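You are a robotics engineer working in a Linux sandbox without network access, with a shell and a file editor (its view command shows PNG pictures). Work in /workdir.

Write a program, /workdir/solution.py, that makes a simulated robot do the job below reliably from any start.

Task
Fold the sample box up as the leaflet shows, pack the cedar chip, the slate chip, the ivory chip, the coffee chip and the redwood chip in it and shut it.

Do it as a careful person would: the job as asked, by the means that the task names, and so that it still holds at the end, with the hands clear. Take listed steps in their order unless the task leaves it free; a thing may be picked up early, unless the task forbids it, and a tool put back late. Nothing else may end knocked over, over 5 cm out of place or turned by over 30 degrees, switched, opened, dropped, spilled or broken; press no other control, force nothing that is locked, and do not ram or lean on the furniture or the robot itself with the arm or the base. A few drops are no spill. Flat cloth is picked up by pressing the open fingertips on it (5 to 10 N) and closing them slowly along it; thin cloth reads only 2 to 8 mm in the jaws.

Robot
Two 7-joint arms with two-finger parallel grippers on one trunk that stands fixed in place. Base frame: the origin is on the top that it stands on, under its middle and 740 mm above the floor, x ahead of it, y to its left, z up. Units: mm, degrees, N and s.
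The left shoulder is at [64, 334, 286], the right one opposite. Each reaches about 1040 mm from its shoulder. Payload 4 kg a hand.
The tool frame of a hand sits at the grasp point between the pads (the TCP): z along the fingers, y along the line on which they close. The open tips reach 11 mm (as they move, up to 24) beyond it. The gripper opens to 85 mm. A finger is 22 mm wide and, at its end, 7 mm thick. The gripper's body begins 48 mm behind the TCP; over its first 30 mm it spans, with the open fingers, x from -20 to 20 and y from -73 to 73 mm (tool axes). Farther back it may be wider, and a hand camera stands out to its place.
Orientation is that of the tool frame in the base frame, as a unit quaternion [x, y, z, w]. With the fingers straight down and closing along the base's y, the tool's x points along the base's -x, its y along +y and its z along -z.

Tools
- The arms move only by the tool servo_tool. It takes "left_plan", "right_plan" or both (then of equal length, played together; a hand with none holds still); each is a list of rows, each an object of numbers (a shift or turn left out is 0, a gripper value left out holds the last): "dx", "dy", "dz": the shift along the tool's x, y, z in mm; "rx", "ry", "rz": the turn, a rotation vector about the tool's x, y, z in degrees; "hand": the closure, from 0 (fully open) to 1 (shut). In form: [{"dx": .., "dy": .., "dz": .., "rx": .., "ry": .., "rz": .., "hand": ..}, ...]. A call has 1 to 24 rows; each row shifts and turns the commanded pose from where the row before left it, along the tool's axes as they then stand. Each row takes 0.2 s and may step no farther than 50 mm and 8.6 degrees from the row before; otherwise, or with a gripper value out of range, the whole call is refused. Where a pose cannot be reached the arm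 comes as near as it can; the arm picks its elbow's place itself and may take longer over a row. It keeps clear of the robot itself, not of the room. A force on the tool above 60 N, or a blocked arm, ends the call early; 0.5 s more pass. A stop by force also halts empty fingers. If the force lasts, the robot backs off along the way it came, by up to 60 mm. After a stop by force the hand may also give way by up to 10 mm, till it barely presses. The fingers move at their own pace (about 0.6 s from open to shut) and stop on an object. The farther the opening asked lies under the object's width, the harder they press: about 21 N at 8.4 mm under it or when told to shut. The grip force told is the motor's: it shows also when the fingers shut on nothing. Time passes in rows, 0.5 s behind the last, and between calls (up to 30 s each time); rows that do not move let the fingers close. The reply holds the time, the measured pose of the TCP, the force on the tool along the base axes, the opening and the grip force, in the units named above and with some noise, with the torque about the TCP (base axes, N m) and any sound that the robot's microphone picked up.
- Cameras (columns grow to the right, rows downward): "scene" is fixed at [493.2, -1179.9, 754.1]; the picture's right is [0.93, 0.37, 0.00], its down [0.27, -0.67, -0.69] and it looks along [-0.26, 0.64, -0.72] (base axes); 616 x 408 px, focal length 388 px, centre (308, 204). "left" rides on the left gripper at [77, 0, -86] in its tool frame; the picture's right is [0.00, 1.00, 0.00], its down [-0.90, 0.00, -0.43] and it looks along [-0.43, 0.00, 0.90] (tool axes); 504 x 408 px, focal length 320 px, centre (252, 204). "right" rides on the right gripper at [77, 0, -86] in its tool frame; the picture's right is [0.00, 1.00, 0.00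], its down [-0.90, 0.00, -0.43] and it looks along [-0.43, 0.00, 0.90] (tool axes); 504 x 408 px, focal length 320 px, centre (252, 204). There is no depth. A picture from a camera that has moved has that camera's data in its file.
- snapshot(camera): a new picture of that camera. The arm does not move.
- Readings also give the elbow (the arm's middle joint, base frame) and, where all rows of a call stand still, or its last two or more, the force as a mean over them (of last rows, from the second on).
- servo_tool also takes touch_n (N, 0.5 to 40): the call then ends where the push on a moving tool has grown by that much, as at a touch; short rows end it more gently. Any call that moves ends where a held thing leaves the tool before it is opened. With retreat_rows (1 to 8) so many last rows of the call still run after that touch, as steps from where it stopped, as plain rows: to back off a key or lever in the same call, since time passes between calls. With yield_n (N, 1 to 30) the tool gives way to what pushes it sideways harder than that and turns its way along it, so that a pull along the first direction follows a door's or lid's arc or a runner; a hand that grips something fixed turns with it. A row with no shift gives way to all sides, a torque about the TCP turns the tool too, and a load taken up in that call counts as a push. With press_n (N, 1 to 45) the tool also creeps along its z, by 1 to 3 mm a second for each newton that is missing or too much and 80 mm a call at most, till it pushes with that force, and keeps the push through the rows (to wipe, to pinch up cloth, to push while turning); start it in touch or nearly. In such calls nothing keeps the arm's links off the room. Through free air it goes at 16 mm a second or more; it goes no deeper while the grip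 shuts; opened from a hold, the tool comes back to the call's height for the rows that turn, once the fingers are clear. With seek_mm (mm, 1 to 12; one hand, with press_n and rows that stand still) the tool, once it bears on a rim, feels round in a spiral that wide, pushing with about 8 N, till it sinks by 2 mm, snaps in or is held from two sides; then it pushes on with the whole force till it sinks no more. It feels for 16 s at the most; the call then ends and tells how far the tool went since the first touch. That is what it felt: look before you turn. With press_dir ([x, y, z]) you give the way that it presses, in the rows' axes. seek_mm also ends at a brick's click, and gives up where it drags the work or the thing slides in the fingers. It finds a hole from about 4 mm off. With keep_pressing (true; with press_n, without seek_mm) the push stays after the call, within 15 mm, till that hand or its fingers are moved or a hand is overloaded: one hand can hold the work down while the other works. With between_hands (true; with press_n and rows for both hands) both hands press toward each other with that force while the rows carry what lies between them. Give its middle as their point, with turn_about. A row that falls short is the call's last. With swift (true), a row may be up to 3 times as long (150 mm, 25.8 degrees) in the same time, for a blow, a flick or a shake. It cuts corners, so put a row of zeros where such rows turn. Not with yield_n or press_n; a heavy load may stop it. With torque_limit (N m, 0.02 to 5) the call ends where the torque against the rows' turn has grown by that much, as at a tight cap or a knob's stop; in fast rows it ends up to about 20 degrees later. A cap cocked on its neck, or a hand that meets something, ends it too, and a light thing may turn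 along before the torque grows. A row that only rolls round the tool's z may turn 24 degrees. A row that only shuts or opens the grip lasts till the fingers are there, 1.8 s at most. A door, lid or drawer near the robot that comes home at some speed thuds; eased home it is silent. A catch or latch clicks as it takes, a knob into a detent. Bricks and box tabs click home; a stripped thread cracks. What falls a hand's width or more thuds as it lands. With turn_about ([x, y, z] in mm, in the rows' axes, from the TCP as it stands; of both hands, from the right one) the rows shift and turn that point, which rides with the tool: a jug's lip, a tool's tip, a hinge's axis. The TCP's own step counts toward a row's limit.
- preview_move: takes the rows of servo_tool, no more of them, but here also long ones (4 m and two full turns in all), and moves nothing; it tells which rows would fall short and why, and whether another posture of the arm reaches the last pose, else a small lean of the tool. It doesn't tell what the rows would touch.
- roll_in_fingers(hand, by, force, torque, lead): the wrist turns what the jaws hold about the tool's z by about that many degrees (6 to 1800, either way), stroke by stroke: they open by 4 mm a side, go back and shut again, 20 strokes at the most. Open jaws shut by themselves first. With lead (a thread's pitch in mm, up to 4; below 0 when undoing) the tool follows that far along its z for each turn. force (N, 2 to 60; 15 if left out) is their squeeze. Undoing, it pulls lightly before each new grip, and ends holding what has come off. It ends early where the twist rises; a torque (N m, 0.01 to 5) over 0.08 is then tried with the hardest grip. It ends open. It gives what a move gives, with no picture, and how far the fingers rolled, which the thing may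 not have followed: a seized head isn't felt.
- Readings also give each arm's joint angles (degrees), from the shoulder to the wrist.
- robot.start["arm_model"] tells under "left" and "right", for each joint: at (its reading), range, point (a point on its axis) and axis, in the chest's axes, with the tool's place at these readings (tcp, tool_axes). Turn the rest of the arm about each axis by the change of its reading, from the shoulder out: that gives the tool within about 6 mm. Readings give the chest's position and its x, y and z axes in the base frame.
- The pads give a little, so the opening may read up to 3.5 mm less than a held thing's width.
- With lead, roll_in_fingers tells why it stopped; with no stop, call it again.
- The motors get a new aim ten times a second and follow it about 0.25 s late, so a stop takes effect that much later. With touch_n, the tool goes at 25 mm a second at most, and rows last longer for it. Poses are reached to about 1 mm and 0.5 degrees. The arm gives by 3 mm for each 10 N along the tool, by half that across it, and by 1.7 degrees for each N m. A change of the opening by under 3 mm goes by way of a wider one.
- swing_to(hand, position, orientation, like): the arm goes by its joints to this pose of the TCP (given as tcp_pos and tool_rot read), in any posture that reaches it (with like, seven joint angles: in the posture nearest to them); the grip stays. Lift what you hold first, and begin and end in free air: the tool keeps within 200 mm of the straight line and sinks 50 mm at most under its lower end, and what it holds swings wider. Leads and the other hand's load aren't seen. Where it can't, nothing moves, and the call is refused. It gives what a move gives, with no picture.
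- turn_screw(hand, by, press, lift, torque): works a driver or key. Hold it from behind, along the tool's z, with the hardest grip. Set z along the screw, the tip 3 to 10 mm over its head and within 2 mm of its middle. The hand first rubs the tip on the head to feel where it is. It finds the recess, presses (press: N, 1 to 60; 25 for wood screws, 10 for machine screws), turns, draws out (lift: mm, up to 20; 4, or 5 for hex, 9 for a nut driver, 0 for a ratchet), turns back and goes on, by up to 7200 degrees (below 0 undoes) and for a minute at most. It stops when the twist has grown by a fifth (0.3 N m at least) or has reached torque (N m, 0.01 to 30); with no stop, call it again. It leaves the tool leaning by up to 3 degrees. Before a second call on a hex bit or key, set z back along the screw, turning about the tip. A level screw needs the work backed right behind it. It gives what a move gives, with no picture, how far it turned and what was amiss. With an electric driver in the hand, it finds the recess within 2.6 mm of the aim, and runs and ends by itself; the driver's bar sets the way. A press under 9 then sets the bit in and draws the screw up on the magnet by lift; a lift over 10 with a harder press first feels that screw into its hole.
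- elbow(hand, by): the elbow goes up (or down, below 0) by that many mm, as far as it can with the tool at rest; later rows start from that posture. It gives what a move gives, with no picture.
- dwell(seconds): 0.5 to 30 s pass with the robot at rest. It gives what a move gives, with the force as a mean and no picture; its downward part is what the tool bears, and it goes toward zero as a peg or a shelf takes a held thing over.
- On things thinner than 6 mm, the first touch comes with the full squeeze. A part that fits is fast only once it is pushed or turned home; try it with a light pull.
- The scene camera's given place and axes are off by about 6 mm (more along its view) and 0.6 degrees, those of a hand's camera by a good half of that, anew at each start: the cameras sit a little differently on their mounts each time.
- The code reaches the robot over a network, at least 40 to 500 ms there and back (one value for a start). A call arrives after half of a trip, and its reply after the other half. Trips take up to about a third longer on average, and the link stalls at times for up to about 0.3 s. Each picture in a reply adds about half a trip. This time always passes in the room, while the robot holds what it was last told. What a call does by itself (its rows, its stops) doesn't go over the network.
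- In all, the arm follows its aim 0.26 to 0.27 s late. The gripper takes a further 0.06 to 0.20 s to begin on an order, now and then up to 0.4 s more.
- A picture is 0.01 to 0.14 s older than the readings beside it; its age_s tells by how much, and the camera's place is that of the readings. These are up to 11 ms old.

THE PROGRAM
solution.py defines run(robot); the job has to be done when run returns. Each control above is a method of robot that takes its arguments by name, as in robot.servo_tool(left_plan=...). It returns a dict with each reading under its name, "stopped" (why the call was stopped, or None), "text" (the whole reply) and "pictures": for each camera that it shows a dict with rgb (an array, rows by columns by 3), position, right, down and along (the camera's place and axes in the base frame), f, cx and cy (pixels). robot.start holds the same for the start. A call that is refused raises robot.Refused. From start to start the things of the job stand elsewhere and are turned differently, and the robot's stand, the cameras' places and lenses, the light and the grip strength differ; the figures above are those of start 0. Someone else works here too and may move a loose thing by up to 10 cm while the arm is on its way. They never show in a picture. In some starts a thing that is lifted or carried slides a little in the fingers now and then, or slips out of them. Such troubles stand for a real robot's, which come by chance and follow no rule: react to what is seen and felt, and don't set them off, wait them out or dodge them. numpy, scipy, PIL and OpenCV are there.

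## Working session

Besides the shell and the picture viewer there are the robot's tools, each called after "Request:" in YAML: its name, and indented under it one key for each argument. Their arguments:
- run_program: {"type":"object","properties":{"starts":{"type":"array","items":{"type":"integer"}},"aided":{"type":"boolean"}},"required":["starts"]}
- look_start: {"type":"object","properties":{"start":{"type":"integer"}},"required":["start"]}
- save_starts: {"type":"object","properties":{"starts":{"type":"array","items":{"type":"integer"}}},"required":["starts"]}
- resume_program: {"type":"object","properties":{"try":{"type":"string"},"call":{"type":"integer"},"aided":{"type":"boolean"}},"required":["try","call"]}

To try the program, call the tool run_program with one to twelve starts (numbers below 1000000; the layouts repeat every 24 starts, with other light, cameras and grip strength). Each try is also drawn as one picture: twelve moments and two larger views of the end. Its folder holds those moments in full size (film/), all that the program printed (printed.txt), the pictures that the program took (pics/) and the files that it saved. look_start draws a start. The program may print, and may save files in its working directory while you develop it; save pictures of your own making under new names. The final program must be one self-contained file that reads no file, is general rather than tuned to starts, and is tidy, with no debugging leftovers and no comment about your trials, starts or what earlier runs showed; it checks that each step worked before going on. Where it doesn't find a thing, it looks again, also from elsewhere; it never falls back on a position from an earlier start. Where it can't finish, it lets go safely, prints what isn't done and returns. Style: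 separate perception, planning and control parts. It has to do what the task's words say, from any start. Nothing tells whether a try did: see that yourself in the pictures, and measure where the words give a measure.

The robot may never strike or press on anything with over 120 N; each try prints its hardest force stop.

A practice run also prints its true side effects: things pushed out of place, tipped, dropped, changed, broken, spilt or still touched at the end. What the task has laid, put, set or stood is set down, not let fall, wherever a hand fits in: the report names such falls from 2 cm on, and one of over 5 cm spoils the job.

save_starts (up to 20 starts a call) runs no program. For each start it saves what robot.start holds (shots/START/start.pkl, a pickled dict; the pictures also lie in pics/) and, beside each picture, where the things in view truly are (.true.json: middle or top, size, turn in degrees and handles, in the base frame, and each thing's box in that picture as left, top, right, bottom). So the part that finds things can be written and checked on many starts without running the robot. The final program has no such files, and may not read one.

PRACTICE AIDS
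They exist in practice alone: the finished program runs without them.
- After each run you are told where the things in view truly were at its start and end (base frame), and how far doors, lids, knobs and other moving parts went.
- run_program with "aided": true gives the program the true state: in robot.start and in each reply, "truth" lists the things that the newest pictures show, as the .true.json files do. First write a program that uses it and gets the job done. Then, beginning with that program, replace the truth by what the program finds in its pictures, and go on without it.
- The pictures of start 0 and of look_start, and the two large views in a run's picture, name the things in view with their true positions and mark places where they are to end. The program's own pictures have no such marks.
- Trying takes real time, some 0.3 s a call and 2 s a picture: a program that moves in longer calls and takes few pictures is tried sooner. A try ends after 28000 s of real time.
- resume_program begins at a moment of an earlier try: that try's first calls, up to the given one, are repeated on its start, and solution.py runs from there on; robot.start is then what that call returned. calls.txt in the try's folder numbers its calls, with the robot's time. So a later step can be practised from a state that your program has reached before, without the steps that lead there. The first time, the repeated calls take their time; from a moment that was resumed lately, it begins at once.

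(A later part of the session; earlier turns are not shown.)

View /workdir/pics/a.png

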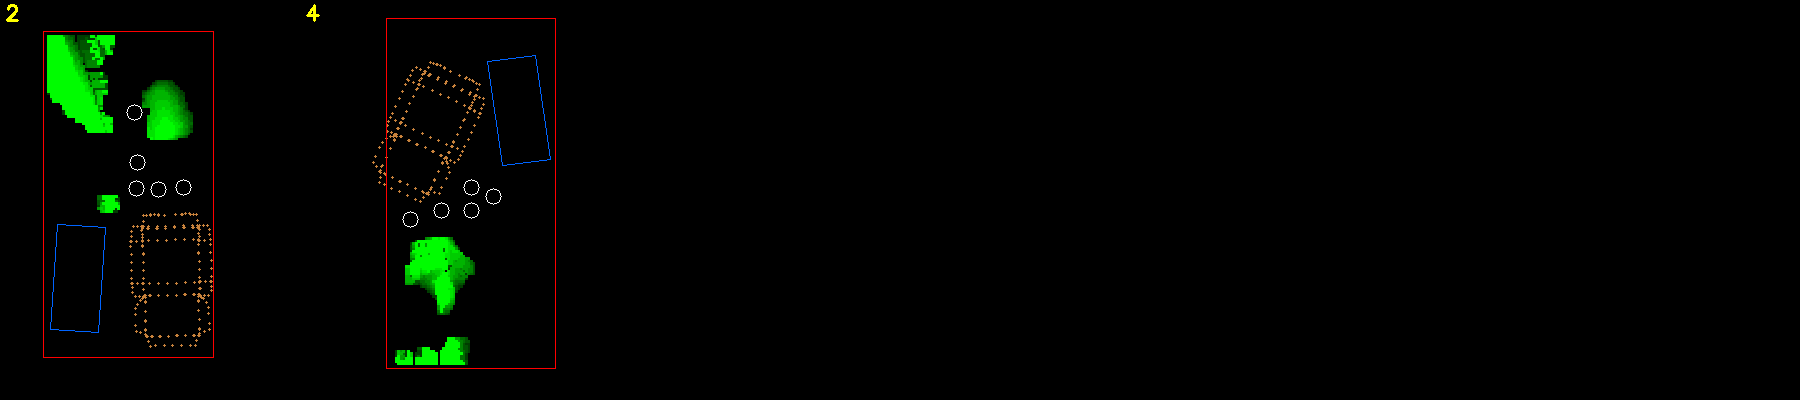

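```bash
cd /workdir && wc -l src/*.py dev/*.py && cat mk.sh && cat src/a_geom.py
```

```text
   224 src/a_geom.py
   413 src/b_see.py
   526 src/c_plan.py
   323 src/c_steps.py
   125 src/d_ctl.py
   414 src/e_job.py
    66 dev/base.py
    30 dev/e1.py
    19 dev/e2.py
    35 dev/e3.py
    39 dev/e4.py
    36 dev/e5.py
    12 dev/e6.py
     8 dev/e7.py
    38 dev/f1.py
    15 dev/f2.py
    17 dev/f3.py
    43 dev/fake.py
   588 dev/g0.py
    28 dev/g1.py
     4 dev/g2.py
     6 dev/g3.py
    26 dev/j1.py
     7 dev/j2.py
    25 dev/lib.py
    20 dev/m1.py
     7 dev/m2.py
     8 dev/off.py
    13 dev/p0.py
    21 dev/p1.py
    21 dev/p2.py
    14 dev/rooms.py
    11 dev/sheet.py
    20 dev/survey.py
    12 dev/view.py
  3214 total
#!/bin/bash
cd /workdir; cat src/a_geom.py src/b_see.py src/c_plan.py src/c_steps.py src/d_ctl.py src/e_job.py $(for f in "$@"; do echo dev/$f.py; done) > solution.py; python -c "import ast;ast.parse(open('solution.py').read())"
"""Folds the sample box, packs the five chips and shuts the lid.

Parts: geometry (the blank's net), perception, planning, control, and the job itself.
Lengths are in mm, angles in degrees, forces in N.
"""
import itertools
import re

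import cv2
import numpy as np
from scipy import ndimage, sparse
from scipy.sparse.csgraph import dijkstra
from scipy.spatial import ConvexHull, KDTree
from scipy.spatial.transform import Rotation

# ======================================================================================
# Geometry
# ======================================================================================

UP = np.array([0.0, 0.0, 1.0])
FLIPS = (1, -1)


class Trouble(Exception):
    """A step could not be planned or did not work."""


def unit(v):
    v = np.asarray(v, float)
    return v / np.maximum(np.linalg.norm(v, axis=-1, keepdims=True), 1e-9)


def dot(a, b):
    return np.sum(a * b, axis=-1)


def turn(axis, degrees):
    x, y, z = unit(axis)
    cross = np.array([[0, -z, y], [z, 0, -x], [-y, x, 0]])
    return np.eye(3) + sind(degrees) * cross + (1 - cosd(degrees)) * cross @ cross


def cosd(degrees):
    return np.cos(np.radians(degrees))


def sind(degrees):
    return np.sin(np.radians(degrees))


def wrap(degrees, period=360.0):
    return (degrees + period / 2) % period - period / 2


def heading(degrees):
    return np.array([cosd(degrees), sind(degrees), 0.0])


def bearing(v):
    return np.degrees(np.arctan2(v[..., 1], v[..., 0]))


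def tool_frame(along, closing):
    """Orientation of a hand whose fingers point `along` and close along `closing`."""
    z = unit(along)
    y = unit(closing - z * (closing @ z))
    return np.column_stack([np.cross(y, z), y, z])


def tip_reach(width):
    """How far the fingertips stand out beyond the TCP at this opening."""
    return np.sqrt(57.5 ** 2 - (width / 2 - 5.7) ** 2) - 33.0


def level(points, height=0.0):
    return np.concatenate([points, np.full((*points.shape[:-1], 1), height)], -1)


def lattice(low, high, step):
    return np.stack(np.meshgrid(*[np.arange(a, b + step / 2, step) for a, b in zip(low, high)], indexing="ij"), -1)


def rim(outline, step, margin=3.0):
    """Points along a polygon's sides, with their outward normals."""
    outline = np.asarray(outline, float)
    ahead = np.roll(outline, -1, 0)
    winding = np.sign(np.sum(outline[:, 0] * ahead[:, 1] - outline[:, 1] * ahead[:, 0]))
    points, normals = [], []
    for a, b in zip(outline, ahead):
        length = np.linalg.norm(b - a) - 2 * margin
        count = int(round(length / step))
        along = unit(b - a)
        points += [a + along * (margin + length * (k + 0.5) / count) for k in range(count)]
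        normals += [winding * np.array([along[1], -along[0]])] * max(count, 0)
    return np.array(points).reshape(-1, 2), np.array(normals).reshape(-1, 2)


CARD = 3.0
WALL = 48.0
CHIP = np.array([45.0, 70.0, 19.0])
SIDE_X, EAR_Y, END_Y, LID_Y, FLAP_Y, WING_X = 111.5, 83.3, 86.5, 134.4, 297.7, 107.0


def _net():
    """The flat blank: panel -> (parent, point on its crease, direction away from it, outline).

    The origin is the middle of the base, X runs to the right side and Y towards the lid.
    """
    def strip(half, y0, y1):
        return [(-half, y0), (half, y0), (half, y1), (-half, y1)]

    inner = [(109.5, -141.5), (106.5, -186.5), (80, -186.5), (78, -189.3), (48.5, -189.3), (46.5, -186.5)]
    net = {
        "base": (None, (0, 0), (0, 1), strip(SIDE_X, -END_Y, END_Y)),
        "front wall": ("base", (0, -END_Y), (0, -1), strip(SIDE_X, -END_Y, -134.6)),
        "wall top": ("front wall", (0, -134.6), (0, -1), strip(110.0, -134.6, -141.5)),
        "inner wall": ("wall top", (0, -141.5), (0, -1), inner + [(-x, y) for x, y in inner[::-1]]),
        "back wall": ("base", (0, END_Y), (0, 1), strip(SIDE_X, END_Y, LID_Y)),
        "lid": ("back wall", (0, LID_Y), (0, 1), strip(WING_X, LID_Y, FLAP_Y)),
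        "lid flap": ("lid", (0, FLAP_Y), (0, 1), [(-102, FLAP_Y), (102, FLAP_Y), (90, 336), (-90, 336)]),
    }
    for word, s in (("right", 1), ("left", -1)):
        def mirrored(points):
            return [(s * x, y) for x, y in points]

        side = word + " side"
        net[side] = ("base", (s * SIDE_X, 0), (s, 0),
                     mirrored([(SIDE_X, -EAR_Y), (159.5, -EAR_Y), (159.5, EAR_Y), (SIDE_X, EAR_Y)]))
        net[word + " front ear"] = (side, (s * 136, -EAR_Y), (0, -1), mirrored(
            [(114.5, -EAR_Y), (114.5, -142), (147.5, -142), (157.5, -123.5), (157.5, -EAR_Y)]))
        net[word + " back ear"] = (side, (s * 136, EAR_Y), (0, 1), mirrored(
            [(114.5, EAR_Y), (114.5, 137.5), (147.5, 137.5), (157.5, 118.5), (157.5, EAR_Y)]))
        net[word + " lid wing"] = ("lid", (s * WING_X, 225), (s, 0), mirrored(
            [(WING_X, 140), (117, 146), (126, 152), (137, 167), (146.8, 185), (146.5, 275), (WING_X, 290)]))
    return {name: (parent, np.array([*at, CARD / 2]), np.array([*out, 0.0]), np.array(outline, float))
            for name, (parent, at, out, outline) in net.items()}


NET = _net()
HULLS = {panel: ConvexHull(NET[panel][3]).equations for panel in NET}
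SIDES = ("left side", "right side")


def covers(panel, flat, margin=0.0):
    return (flat @ HULLS[panel][:, :2].T + HULLS[panel][:, 2] < margin).all(-1)


def on_blank(flat, margin=0.0):
    return np.any([covers(panel, flat, margin) for panel in NET], 0)


def family(panel):
    """The panel and all that hang on it."""
    return [panel] + [member for child in NET if NET[child][0] == panel for member in family(child)]


def side_sign(panel):
    return np.sign(NET[panel][1][0])


class Box:
    """Where the blank lies, how far each crease is folded, and whether it is tipped onto an end wall."""

    def __init__(self, origin, yaw, angles=None, rests_on="base"):
        self.origin = np.array([origin[0], origin[1], 0.0])
        self.yaw, self.rests_on = float(yaw), rests_on
        self.angles = dict.fromkeys(NET, 0.0) | (angles or {})
        self.axes = turn(UP, self.yaw)
        self._placed = {None: self._hinged(self.axes, self.origin, rests_on, -self.angles[rests_on])}

    @staticmethod
    def _hinged(rot, shift, panel, angle):
        _, at, (x, y, _), _ = NET[panel]
        own = turn((y, -x, 0), angle)
        return rot @ own, shift + rot @ (at - own @ at)

    def folded(self, angles, rests_on=None):
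        return Box(self.origin, self.yaw, self.angles | angles, rests_on or self.rests_on)

    def moved(self, x, y, yaw):
        return Box((x, y), yaw, self.angles, self.rests_on)

    def placement(self, panel=None):
        """Rotation and shift that take the panel from the flat net to the base frame."""
        if panel not in self._placed:
            self._placed[panel] = self._hinged(*self.placement(NET[panel][0]), panel, self.angles[panel])
        return self._placed[panel]

    def point(self, p, panel=None):
        rot, shift = self.placement(panel)
        return np.asarray(p, float) @ rot.T + shift

    def local(self, p):
        return (np.asarray(p, float) - self.origin) @ self.axes

    def crease(self, panel):
        """A point on the panel's crease, its unfolded direction and the side it folds to."""
        parent, at, out, _ = NET[panel]
        rot = self.placement(parent)[0]
        return self.point(at, parent), rot @ out, rot @ UP

    def plates(self, panels=NET):
        """The panels as blocks (middle, axes, half sizes)."""
        spans = {panel: (NET[panel][3].min(0), NET[panel][3].max(0)) for panel in panels}
        return [(self.point([*(low + high) / 2, CARD / 2], panel), self.placement(panel)[0],
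                 np.array([*(high - low) / 2, CARD / 2])) for panel, (low, high) in spans.items()]

    def edge_points(self):
        """Points along all the panels' edges."""
        return np.concatenate([self.point(level(np.concatenate([flat, rim(flat, 35.0)[0]]), CARD / 2), panel)
                               for panel, (_, _, _, flat) in NET.items()])

    def balance_point(self):
        middles, _, halves = (np.array(part) for part in zip(*self.plates()))
        return np.average(middles, 0, halves.prod(1))


class Chip:
    """A chip lying flat: its middle and the direction of its short side."""

    def __init__(self, centre, yaw):
        self.centre, self.yaw = np.asarray(centre, float), float(yaw)
        self.axes = turn(UP, self.yaw)
        self.block = self.centre, self.axes, CHIP / 2
```

```bash
cd /workdir && cat src/b_see.py
```

```text
# ======================================================================================
# Perception
# ======================================================================================

BRIGHT, WARM, GREEN = range(3)
CARD_TINT = np.array([-0.25, 1.0, 0.0])
CHANNEL_GAIN = np.array([1.0, 1.6, 1.6])


def sampled(image, uv):
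    """The image, interpolated at pixel positions of any shape."""
    flat = (uv.reshape(-1, 2) - 0.5).astype(np.float32)
    padded = np.resize(flat, (-(-max(len(flat), 1) // 256), 256, 2))
    values = cv2.remap(image, padded, None, cv2.INTER_LINEAR, borderMode=cv2.BORDER_REPLICATE)
    return values.reshape(padded.shape[0] * 256, -1)[:len(flat)].reshape(uv.shape[:-1] + image.shape[2:])


class View:
    """One picture as brightness, warmth and greenness, with its camera and the robot as it then stood."""

    def __init__(self, camera, picture, robot_body, mounts):
        red, green, blue = np.log(cv2.GaussianBlur(picture["rgb"].astype(np.float32), (0, 0), 0.7) + 6).transpose(2, 0, 1)
        self.colours = np.dstack([green, red - blue, 2 * green - red - blue])
        self.camera, self.mounts, self.body = camera, mounts, robot_body
        self.focal, self.centre = picture["f"], np.array([picture["cx"], picture["cy"]])
        self.given = np.array(picture["position"]), unit([picture[k] for k in ("right", "down", "along")]).T
        self.free = self._free_of_robot()

    def place(self, mount=None):
        """Position and axes of the camera, corrected by how it sits on its mount."""
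        mount = self.mounts[self.camera] if mount is None else mount
        position, axes = self.given
        return position + axes @ mount[:3], axes @ Rotation.from_rotvec(mount[3:], degrees=True).as_matrix()

    def project(self, points, mount=None):
        position, axes = self.place(mount)
        seen = (points - position) @ axes
        depth = np.maximum(seen[..., 2], 1.0)
        return self.centre + self.focal * seen[..., :2] / depth[..., None], depth

    def rays(self, uv):
        """Directions through the pixels, scaled to a depth of one."""
        return level((uv - self.centre) / self.focal, 1.0) @ self.place()[1].T

    def _free_of_robot(self):
        """For every fourth pixel, the depth up to which the robot hides nothing."""
        height, width = self.colours.shape[:2]
        rays = self.rays(np.dstack(np.meshgrid(np.arange(2, width, 4.0), np.arange(2, height, 4.0))))
        centres, radii = self.body[0] - self.place()[0], self.body[1]
        apart = np.linalg.norm(centres, axis=1) > radii + 5
        along = unit(rays) @ centres[apart].T
        hit = (along > 0) & (dot(centres, centres)[apart] - along ** 2 < (radii[apart] + 3) ** 2)
        return np.where(hit, along, 1e4).min(-1) / np.linalg.norm(rays, axis=-1)

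    def shows(self, points, border=4, robot=True):
        """Which points lie in the picture and are not behind the robot."""
        uv, depth = self.project(points)
        height, width = self.colours.shape[:2]
        inside = (depth > 30) & (uv > border).all(-1) & (uv < [width - border, height - border]).all(-1)
        cell = np.clip(uv // 4, 0, np.array(self.free.shape[::-1]) - 1).astype(int)
        return inside & (depth < self.free[cell[..., 1], cell[..., 0]] + 15) if robot else inside

    def colour(self, points):
        return sampled(self.colours, self.project(points)[0])


def search(views, fields, inner, outer, spots, clear, yaws=range(0, 360, 6), count=1):
    """The places and yaws at which a shape stands out best, with the share of its outline that shows.

    `inner` and `outer` are pairs of points astride the outline; a view's field falls by `clear` across it.
    """
    def best_of(spots, yaw):
        placed = level(spots)[:, None, None] + np.array([inner, outer]) @ turn(UP, yaw).T
        steps, seen = 0.0, 0.0
        for view, field in zip(views, fields):
            values, both = sampled(field, view.project(placed)[0]), view.shows(placed).all(1)
            steps, seen = steps + np.clip((values[:, 0] - values[:, 1]) / clear, -1, 1) * both, seen + both
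        scores = (steps / np.maximum(seen, 1)).mean(1)
        return scores.max(), *spots[scores.argmax()], yaw

    spots = spots[np.any([view.shows(level(spots), 0, robot=False) for view in views], 0)]
    rough, found = [best_of(spots, yaw) for yaw in yaws], []
    while rough and len(found) < count:
        _, x, y, yaw = max(rough)
        near = lattice((x - 28, y - 28), (x + 28, y + 28), 4).reshape(-1, 2)
        found.append(max(best_of(near, yaw + change) for change in range(-7, 8)))
        rough = [guess for guess in rough if abs(wrap(guess[3] - yaw)) > 20]
    return sorted(found, reverse=True)


# ---- the blank -----------------------------------------------------------------------

RIMS = {panel: rim(NET[panel][3], 8.0) for panel in NET}


def cardness(view):
    return cv2.GaussianBlur(view.colours[..., WARM] - 1.2 * np.maximum(view.colours[..., GREEN] - 0.15, 0), (0, 0), 1.5)


def find_blank(views):
    """The flat blank, as the outline that is warmer inside than outside, and the share of it that shows."""
    points, normals = (np.concatenate(part) for part in zip(*(rim(NET[panel][3], 36.0) for panel in NET)))
    free = ~on_blank(points + normals * 14)
    inner, outer = (level(points[free] + normals[free] * reach, CARD) for reach in (-16, 16))
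    spots = lattice((-700, -1100), (1000, 1100), 28).reshape(-1, 2)
    guesses = search(views, [cardness(view) for view in views], inner, outer, spots, 0.15, count=4)
    fits = [fit_box(Box((x, y), yaw), views) for _, x, y, yaw in guesses]
    shares = [agreement(box, views, 5.0)[0] * min(guess[0] / 0.6, 1) for box, guess in zip(fits, guesses)]
    return fits[np.argmax(shares)], max(shares)


def first_hits(box, position, rays):
    """Depth and panel number of the first panel that each ray meets; no panel gives -1."""
    depths = []
    for panel in NET:
        rot, shift = box.placement(panel)
        start, way = (position - shift) @ rot, rays @ rot
        depth = (CARD / 2 - start[2]) / np.where(abs(way[:, 2]) < 1e-6, 1e-6, way[:, 2])
        depths.append(np.where((depth > 0) & covers(panel, start[:2] + depth[:, None] * way[:, :2], 0.5), depth, np.inf))
    depths = np.array(depths)
    return depths.min(0), np.where(np.isfinite(depths.min(0)), depths.argmin(0), -1)


class Edges:
    """The card's edges that a view should show, and the colour steps found across them."""

    def __init__(self, box, view):
        position = view.place()[0]
        flat, panels, normals, uvs, depths, faces = [], [], [], [], [], []
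        for number, (panel, (points, outward)) in enumerate(RIMS.items()):
            (low, depth), (high, _) = (view.project(box.point(level(points, z), panel)) for z in (0, CARD))
            along = view.project(box.point(level(points + outward[:, ::-1] * [1, -1]), panel))[0] - low
            normal = unit(along[:, ::-1] * [1, -1])
            normal *= np.sign(dot(normal, view.project(box.point(level(points + outward), panel))[0] - low))[:, None]
            upper = dot(high - low, normal) > 0
            flat.append(level(points) + np.outer(upper, UP * CARD))
            uvs.append(np.where(upper[:, None], high, low))
            panels.append(np.full(len(points), number)), normals.append(normal), depths.append(depth)
            faces.append(box.placement(panel)[0][:, 2])
        flat, panels, normals, uvs, depths = map(np.concatenate, (flat, panels, normals, uvs, depths))
        self.flat, self.panels, self.view = flat, panels, view
        keep, outer, faces = view.shows(self.points(box), 7), np.ones(len(flat), bool), np.array(faces)
        for pixels in (2.0, 4.5):
            depth, behind = first_hits(box, position, view.rays(uvs + normals * pixels))
            alike = abs(dot(faces[behind], faces[panels])) > 0.9
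            keep &= (behind < 0) | ((depth > depths - 8) & ~(alike & (depth < depths + 20)))
            outer &= behind < 0
        self.flat, self.panels, self.outer = flat[keep], panels[keep], outer[keep]
        self.uv, self.normals, self.pixel = uvs[keep], normals[keep], depths[keep] / view.focal

    def points(self, box):
        rots, shifts = (np.array(part) for part in zip(*map(box.placement, NET)))
        return np.einsum("nij,nj->ni", rots[self.panels], self.flat) + shifts[self.panels]

    def steps(self, offsets):
        """How clearly (1 is a clear edge) the picture steps at these pixel offsets from each edge."""
        at = self.uv[:, None] + offsets[..., None] * self.normals[:, None]
        step = sampled(self.view.colours, at - self.normals[:, None]) - sampled(self.view.colours, at + self.normals[:, None])
        return np.where(self.outer[:, None], step @ CARD_TINT / 0.16, np.linalg.norm(step, axis=-1) / 0.25)

    def evidence(self, slack=2.0):
        """For each edge point, from -0.5 where the picture shows no edge to 0.5 where it does."""
        offsets = np.outer(0.6 + slack / self.pixel, np.linspace(-1, 1, 5))
        return np.clip(self.steps(offsets).max(1, initial=0), 0, 1) - 0.5

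    def matches(self, reach):
        """Pixel offset of the likeliest step within `reach` mm of each edge, and its weight."""
        span = 1.5 + reach / self.pixel
        grid = np.linspace(-1, 1, 21)
        steps = self.steps(np.outer(span, grid))
        peak = np.clip((np.tanh(steps / 1.5) * (1 - 0.35 * grid ** 2)).argmax(1), 1, 19)
        before, top, after = (steps[np.arange(len(peak)), peak + k] for k in (-1, 0, 1))
        fine = np.clip(0.5 * (after - before) / np.maximum(2 * top - before - after, 1e-3), -1, 1)
        weight = np.clip(top, 0, 1) ** 2 * (top > 0.3) * np.where(self.outer, 1.0, 0.15)
        return span * (grid[peak] + 0.1 * fine), weight


def fit_box(box, views, creases=(), cameras=(), reaches=(12, 8, 5, 3, 2, 1.5)):
    """The box's place and the named creases' angles that fit the pictures best.

    The mounts of the named cameras are fitted along, in place.
    """
    mounts = views[0].mounts
    spread = np.r_[30, 30, 10, [25] * len(creases), [v for camera in cameras for v in MOUNT_PLAY[camera]]]
    prior = np.r_[box.origin[:2], box.yaw, [box.angles[name] for name in creases], np.zeros(6 * len(cameras))]
    state = np.concatenate([prior[:3 + len(creases)], *(mounts[camera] for camera in cameras)])

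    def box_of(state):
        return Box(state[:2], state[2], box.angles | dict(zip(creases, state[3:])), box.rests_on)

    for reach in reaches:
        now = box_of(state)
        nudged = [box_of(state + 0.01 * row) for row in np.eye(len(state))[:3 + len(creases)]]
        normal, pull = np.diag(spread ** -2.0), (prior - state) / spread ** 2
        for view in views:
            edges = Edges(now, view)
            offset, weight = edges.matches(reach)
            slopes = np.zeros((len(offset), len(state)))
            for k, moved in enumerate(nudged):
                slopes[:, k] = dot(view.project(edges.points(moved))[0] - edges.uv, edges.normals) / 0.01
            for k in range(6 * (view.camera in cameras)):
                uv = view.project(edges.points(now), mounts[view.camera] + 0.01 * np.eye(6)[k])[0]
                slopes[:, 3 + len(creases) + 6 * cameras.index(view.camera) + k] = dot(uv - edges.uv, edges.normals) / 0.01
            weight = weight / (1 + (offset / (0.7 + 0.5 * reach / edges.pixel)) ** 2) / (1 + edges.pixel ** -2)
            normal, pull = normal + slopes.T @ (slopes * weight[:, None]), pull + slopes.T @ (offset * weight)
        state = state + np.linalg.solve(normal, pull)
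        for camera, mount in zip(cameras, state[3 + len(creases):].reshape(-1, 6)):
            mounts[camera] = mount
    return box_of(state)


MOUNT_PLAY = {"scene": [6, 6, 10, 0.6, 0.6, 0.6], "left": [3, 3, 5, 0.35, 0.35, 0.35], "right": [3, 3, 5, 0.35, 0.35, 0.35]}


def agreement(box, views, slack=2.0):
    """The share of the box's expected outline that the pictures show, and how many points that rests on."""
    found = np.concatenate([edges.evidence(slack)[edges.outer] for edges in (Edges(box, view) for view in views)])
    return (found.mean() + 0.5 if len(found) else 0.0), len(found)


# ---- the room ------------------------------------------------------------------------

LEAFLET_SIZE, LEAFLET_LEAN, LEAFLET_DEPTH = (420.0, 305.0), 30.0, 193.0
CLUTTER_HEIGHT = 160.0


def table_colour(views, box):
    """The colour of the table next to the flat blank, in views of one camera."""
    flat = lattice((-220, -250), (220, 400), 10).reshape(-1, 2)
    ring = box.point(level(flat[on_blank(flat, 60) & ~on_blank(flat, 25)]))
    colours = np.concatenate([view.colour(ring)[view.shows(ring)] for view in views])
    if not len(colours):
        raise Trouble("the table round the blank does not show")
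    colours = colours[::len(colours) // 400 + 1]
    alike = np.linalg.norm((colours[:, None] - colours) * [0.25, 1, 1], axis=-1) < 0.05
    return np.median(colours[alike[alike.sum(1).argmax()]], 0)


def like_table(colours, table):
    off = colours - table
    return (off[..., BRIGHT] > -0.7) & (abs(off[..., WARM] - 0.02) < 0.1) & (abs(off[..., GREEN]) < 0.08)


class Leaflet:
    """The leaning sheet; its frame has the origin amid its bottom edge and Y to its back."""

    def __init__(self, place, yaw):
        self.origin, self.axes = level(np.asarray(place, float)), turn(UP, yaw)

    @staticmethod
    def sheet(flat):
        return flat[:, :1] * [1, 0, 0] + flat[:, 1:] * [0, sind(LEAFLET_LEAN), cosd(LEAFLET_LEAN)]

    def corners(self):
        width, height = LEAFLET_SIZE
        wedge = [(0, 0), (height * sind(LEAFLET_LEAN), height * cosd(LEAFLET_LEAN)), (LEAFLET_DEPTH, 0)]
        return np.array([(x, y, z) for x in (-width / 2, width / 2) for y, z in wedge]) @ self.axes.T + self.origin

    def hides(self, view, points):
        if view.project(self.corners())[1].min() < 30:
            return np.zeros(points.shape[:-1], bool)
        hull = ConvexHull(view.project(self.corners())[0]).equations
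        return (view.project(points)[0] @ hull[:, :2].T + hull[:, 2] < 9).all(-1)


def find_leaflet(views, tables, near):
    """The leaflet, as the sheet that is whiter than the table, and how much of its outline shows."""
    width, height = LEAFLET_SIZE
    points, normals = rim([(-width / 2, 0), (width / 2, 0), (width / 2, height), (-width / 2, height)], 36.0)
    fields = []
    for view, table in zip(views, tables):
        off = cv2.GaussianBlur(view.colours, (0, 0), 1.0) - table
        pale = -(off[..., WARM] + off[..., GREEN])
        white = np.clip((pale - 0.03) / 0.06, 0, 1) * np.clip((0.34 - pale) / 0.08, 0, 1) * (off[..., BRIGHT] > -0.5)
        fields.append(cv2.GaussianBlur(cv2.morphologyEx(white, cv2.MORPH_CLOSE, np.ones((7, 7))), (0, 0), 1.5))
    inner, outer = (Leaflet.sheet(points + normals * reach) for reach in (-18, 18))
    spots = lattice(near[:2] - 700, near[:2] + 700, 28).reshape(-1, 2)
    score, x, y, yaw = search(views, fields, inner, outer, spots, 0.7)[0]
    return Leaflet((x, y), yaw), score


class Table:
    """The table's top: for four directions at right angles, how far out it reaches."""

    def __init__(self, yaw, reaches):
        self.yaw, self.reaches = yaw, np.array(reaches, float)
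        self.normals = np.array([heading(yaw + 90 * k)[:2] for k in range(4)])

    def depth(self, points):
        """How far inside the table's outline the points lie."""
        return (self.reaches - points[..., :2] @ self.normals.T).min(-1)


def find_table(views, tables, box, leaflet, feet):
    """The nearest straight lines at which the table's colour ends, round the things that stand on it."""
    cell, half = 6.0, 150
    standing = np.array([*feet, *box.point([[0, 0, 0], [0, 130, 0]])]) - box.origin
    ground = level(lattice(box.origin[:2] - half * cell, box.origin[:2] + half * cell, cell))
    hidden = on_blank(box.local(ground)[..., :2], 25)
    plans = []
    for view, table in zip(views, tables):
        colours = cv2.GaussianBlur(view.colour(ground), (0, 0), 0.8)
        seen = view.shows(ground) & ~hidden & ~leaflet.hides(view, ground)
        plans.append(np.dstack([colours, np.where(seen, 1 + like_table(colours, table), 0)]).astype(np.float32))

    def lines(yaw):
        """For each distance from the blank in that direction, the length of edge less that of plain table."""
        steps, inside = 0.0, 0.0
        for plan in plans:
            turned = cv2.warpAffine(plan, cv2.getRotationMatrix2D((half, half), -yaw, 1), plan.shape[:2],
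                                    flags=cv2.INTER_NEAREST)
            inner, outer = turned[half - 2:-4], turned[half + 2:]
            counts = (inner[..., 3] == 2) & (outer[..., 3] > 0)
            step = np.linalg.norm(inner[..., :3] - outer[..., :3], axis=-1)
            steps, inside = steps + np.clip(step / 0.12, 0, 1) * counts, inside + counts
        return cell * ((steps - 0.55 * inside) / np.maximum(inside, 1)).sum(1), (inside > 0).sum(1)

    def edge(yaw):
        score, plain = lines(yaw)
        least = max((standing @ heading(yaw)).max() + 45, ((leaflet.corners() - box.origin) @ heading(yaw)).max() - 20)
        score[:int(least / cell)] = 0
        if score.max() < 45:
            return 0.0, max(cell * max(np.flatnonzero(plain > 10), default=0), least)
        first = np.flatnonzero(score >= max(0.4 * score.max(), 45))[0]
        band = np.maximum(score[first:first + 5] - 0.4 * score[first:first + 5].max(), 0)
        return score[first:first + 5].max(), cell * (first + band @ np.arange(len(band)) / band.sum())

    yaw = max(np.arange(0, 90, 1.0), key=lambda yaw: sum(edge(yaw + 90 * k)[0] for k in range(4)))
    return Table(yaw, [edge(yaw + 90 * k)[1] + box.origin @ heading(yaw + 90 * k) for k in range(4)])


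def find_clutter(views, tables, table, known):
    """Points over the table that no view shows empty, other than those over the `known` blocks."""
    ground = level(lattice((-700, -1300), (1100, 1300), 10))
    bare = table.depth(ground) < 15
    for middle, axes, half in known:
        bare |= (abs((ground - middle) @ axes)[..., :2] < half[:2] + 15).all(-1)

    def seen_through(points):
        return np.any([view.shows(points) & like_table(view.colour(points), colour) for view, colour in zip(views, tables)], 0)

    layers = [ground[ndimage.binary_opening(~bare & ~seen_through(ground), np.ones((5, 5)))]]
    for _ in range(int(CLUTTER_HEIGHT // 20)):
        above = layers[-1] + UP * 20
        layers.append(above[~seen_through(above)] if len(above) else above)
    return np.concatenate(layers)


# ---- the chips -----------------------------------------------------------------------

def chip_edges(view, centres, yaw, reach):
    """For chips at these centres, the colour step across each side's top and bottom edge (chip, side, top or bottom)."""
    axes = turn(UP, yaw)
    normals = np.array([axes[:, 0], axes[:, 1], -axes[:, 0], -axes[:, 1]])
    halves = np.tile(CHIP[:2], 2) / 2
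    spread = np.linspace(-0.8, 0.8, 5)[:, None] * np.roll(halves[:, None] * normals, 1, 0)[:, None]
    edges = (halves[:, None] * normals)[:, None, None] + spread[:, None] + np.outer(FLIPS, UP * CHIP[2] / 2)[:, None]
    inner, outer = (view.colour(centres[:, None, None, None] + edges + sign * reach * normals[:, None, None]) for sign in (-1, 1))
    steps = np.linalg.norm(inner - outer, axis=-1)
    steps[:, :, 1] *= ((view.place()[0] - centres) @ normals.T > halves)[..., None]
    return steps


def chip_shown(view, centres):
    return view.shows(centres[:, None] + 45 * np.array([heading(azimuth) for azimuth in range(0, 360, 45)])).all(1)


def fit_chip(views, chip, reach=12.0, twist=12.0):
    """The chip near this guess that fits the pictures best, and how clear its faintest side is (1 is clear)."""
    views = [view for view in views if chip_shown(view, chip.centre[None])[0]]
    if not views:
        return chip, 0.0
    for span, step, turns in ((reach, 3.0, np.arange(-twist, twist + 1, 6)), (3.0, 0.75, np.arange(-4.5, 5, 1.5))):
        centres = chip.centre + level(lattice((-span, -span), (span, span), step).reshape(-1, 2))
        scores = np.array([sum(np.tanh(chip_edges(view, centres, chip.yaw + change, step + 0.5) / 0.3).mean((1, 3)) @ [1, 0.7]
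                               for view in views) for change in turns])
        change, centre = np.unravel_index(scores.argmax(), scores.shape)
        chip = Chip(centres[centre], chip.yaw + turns[change])
    sides = [np.clip(chip_edges(view, chip.centre[None], chip.yaw, 2.5)[0].max(1) / 0.16, 0, 1).mean(1) for view in views]
    return chip, np.mean(sides, 0).min()


def find_chips(views, backgrounds, centres):
    """(Clearness, chip) for the chips near these centres, clearest first.

    A view's background tells which of the points round a chip look as they should.
    """
    guesses = []
    for view, background in zip(views, backgrounds):
        seen = centres[chip_shown(view, centres)]
        ring = seen[:, None] + 56 * np.array([heading(azimuth) for azimuth in range(0, 360, 20)]) - UP * CHIP[2] / 2
        disc = view.colour(seen[:, None] + level(lattice((-30, -30), (30, 30), 15).reshape(-1, 2), CHIP[2] / 2))
        seen = seen[(background(ring).mean(1) > 0.55) & (np.linalg.norm(disc.std(1), axis=-1) > 0.05)]
        for yaw in range(0, 180, 12) if len(seen) else ():
            sides = np.clip(chip_edges(view, seen, yaw, 5.0).max(2) / 0.2, 0, 1).mean(2)
            guesses += [(score, *centre, yaw) for score, centre in zip(sides.min(1) + sides.mean(1), seen) if score > 1.2]
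    guesses, found = np.array(sorted(guesses, reverse=True)).reshape(-1, 5), []
    while len(guesses) and len(found) < 12:
        near = [view for view in views if view.project(guesses[0, 1:4])[1] < 750]
        chip, clearness = fit_chip(near, Chip(guesses[0, 1:4], guesses[0, 4]), 18.0, 18.0)
        if all(np.linalg.norm(chip.centre - known.centre) > 40 for _, known in found):
            found.append((clearness, chip))
        guesses = guesses[np.linalg.norm(guesses[:, 1:4] - guesses[0, 1:4], axis=1) > 42]
    return sorted(found, key=lambda entry: -entry[0])


def chips_on_table(views, tables, table, leaflet):
    centres = level(lattice((-700, -1300), (1100, 1300), 7).reshape(-1, 2), CHIP[2] / 2)
    backgrounds = [lambda points, view=view, colour=colour: like_table(view.colour(points), colour) & ~leaflet.hides(view, points)
                   for view, colour in zip(views, tables)]
    return find_chips(views, backgrounds, centres[table.depth(centres) > 0])
```

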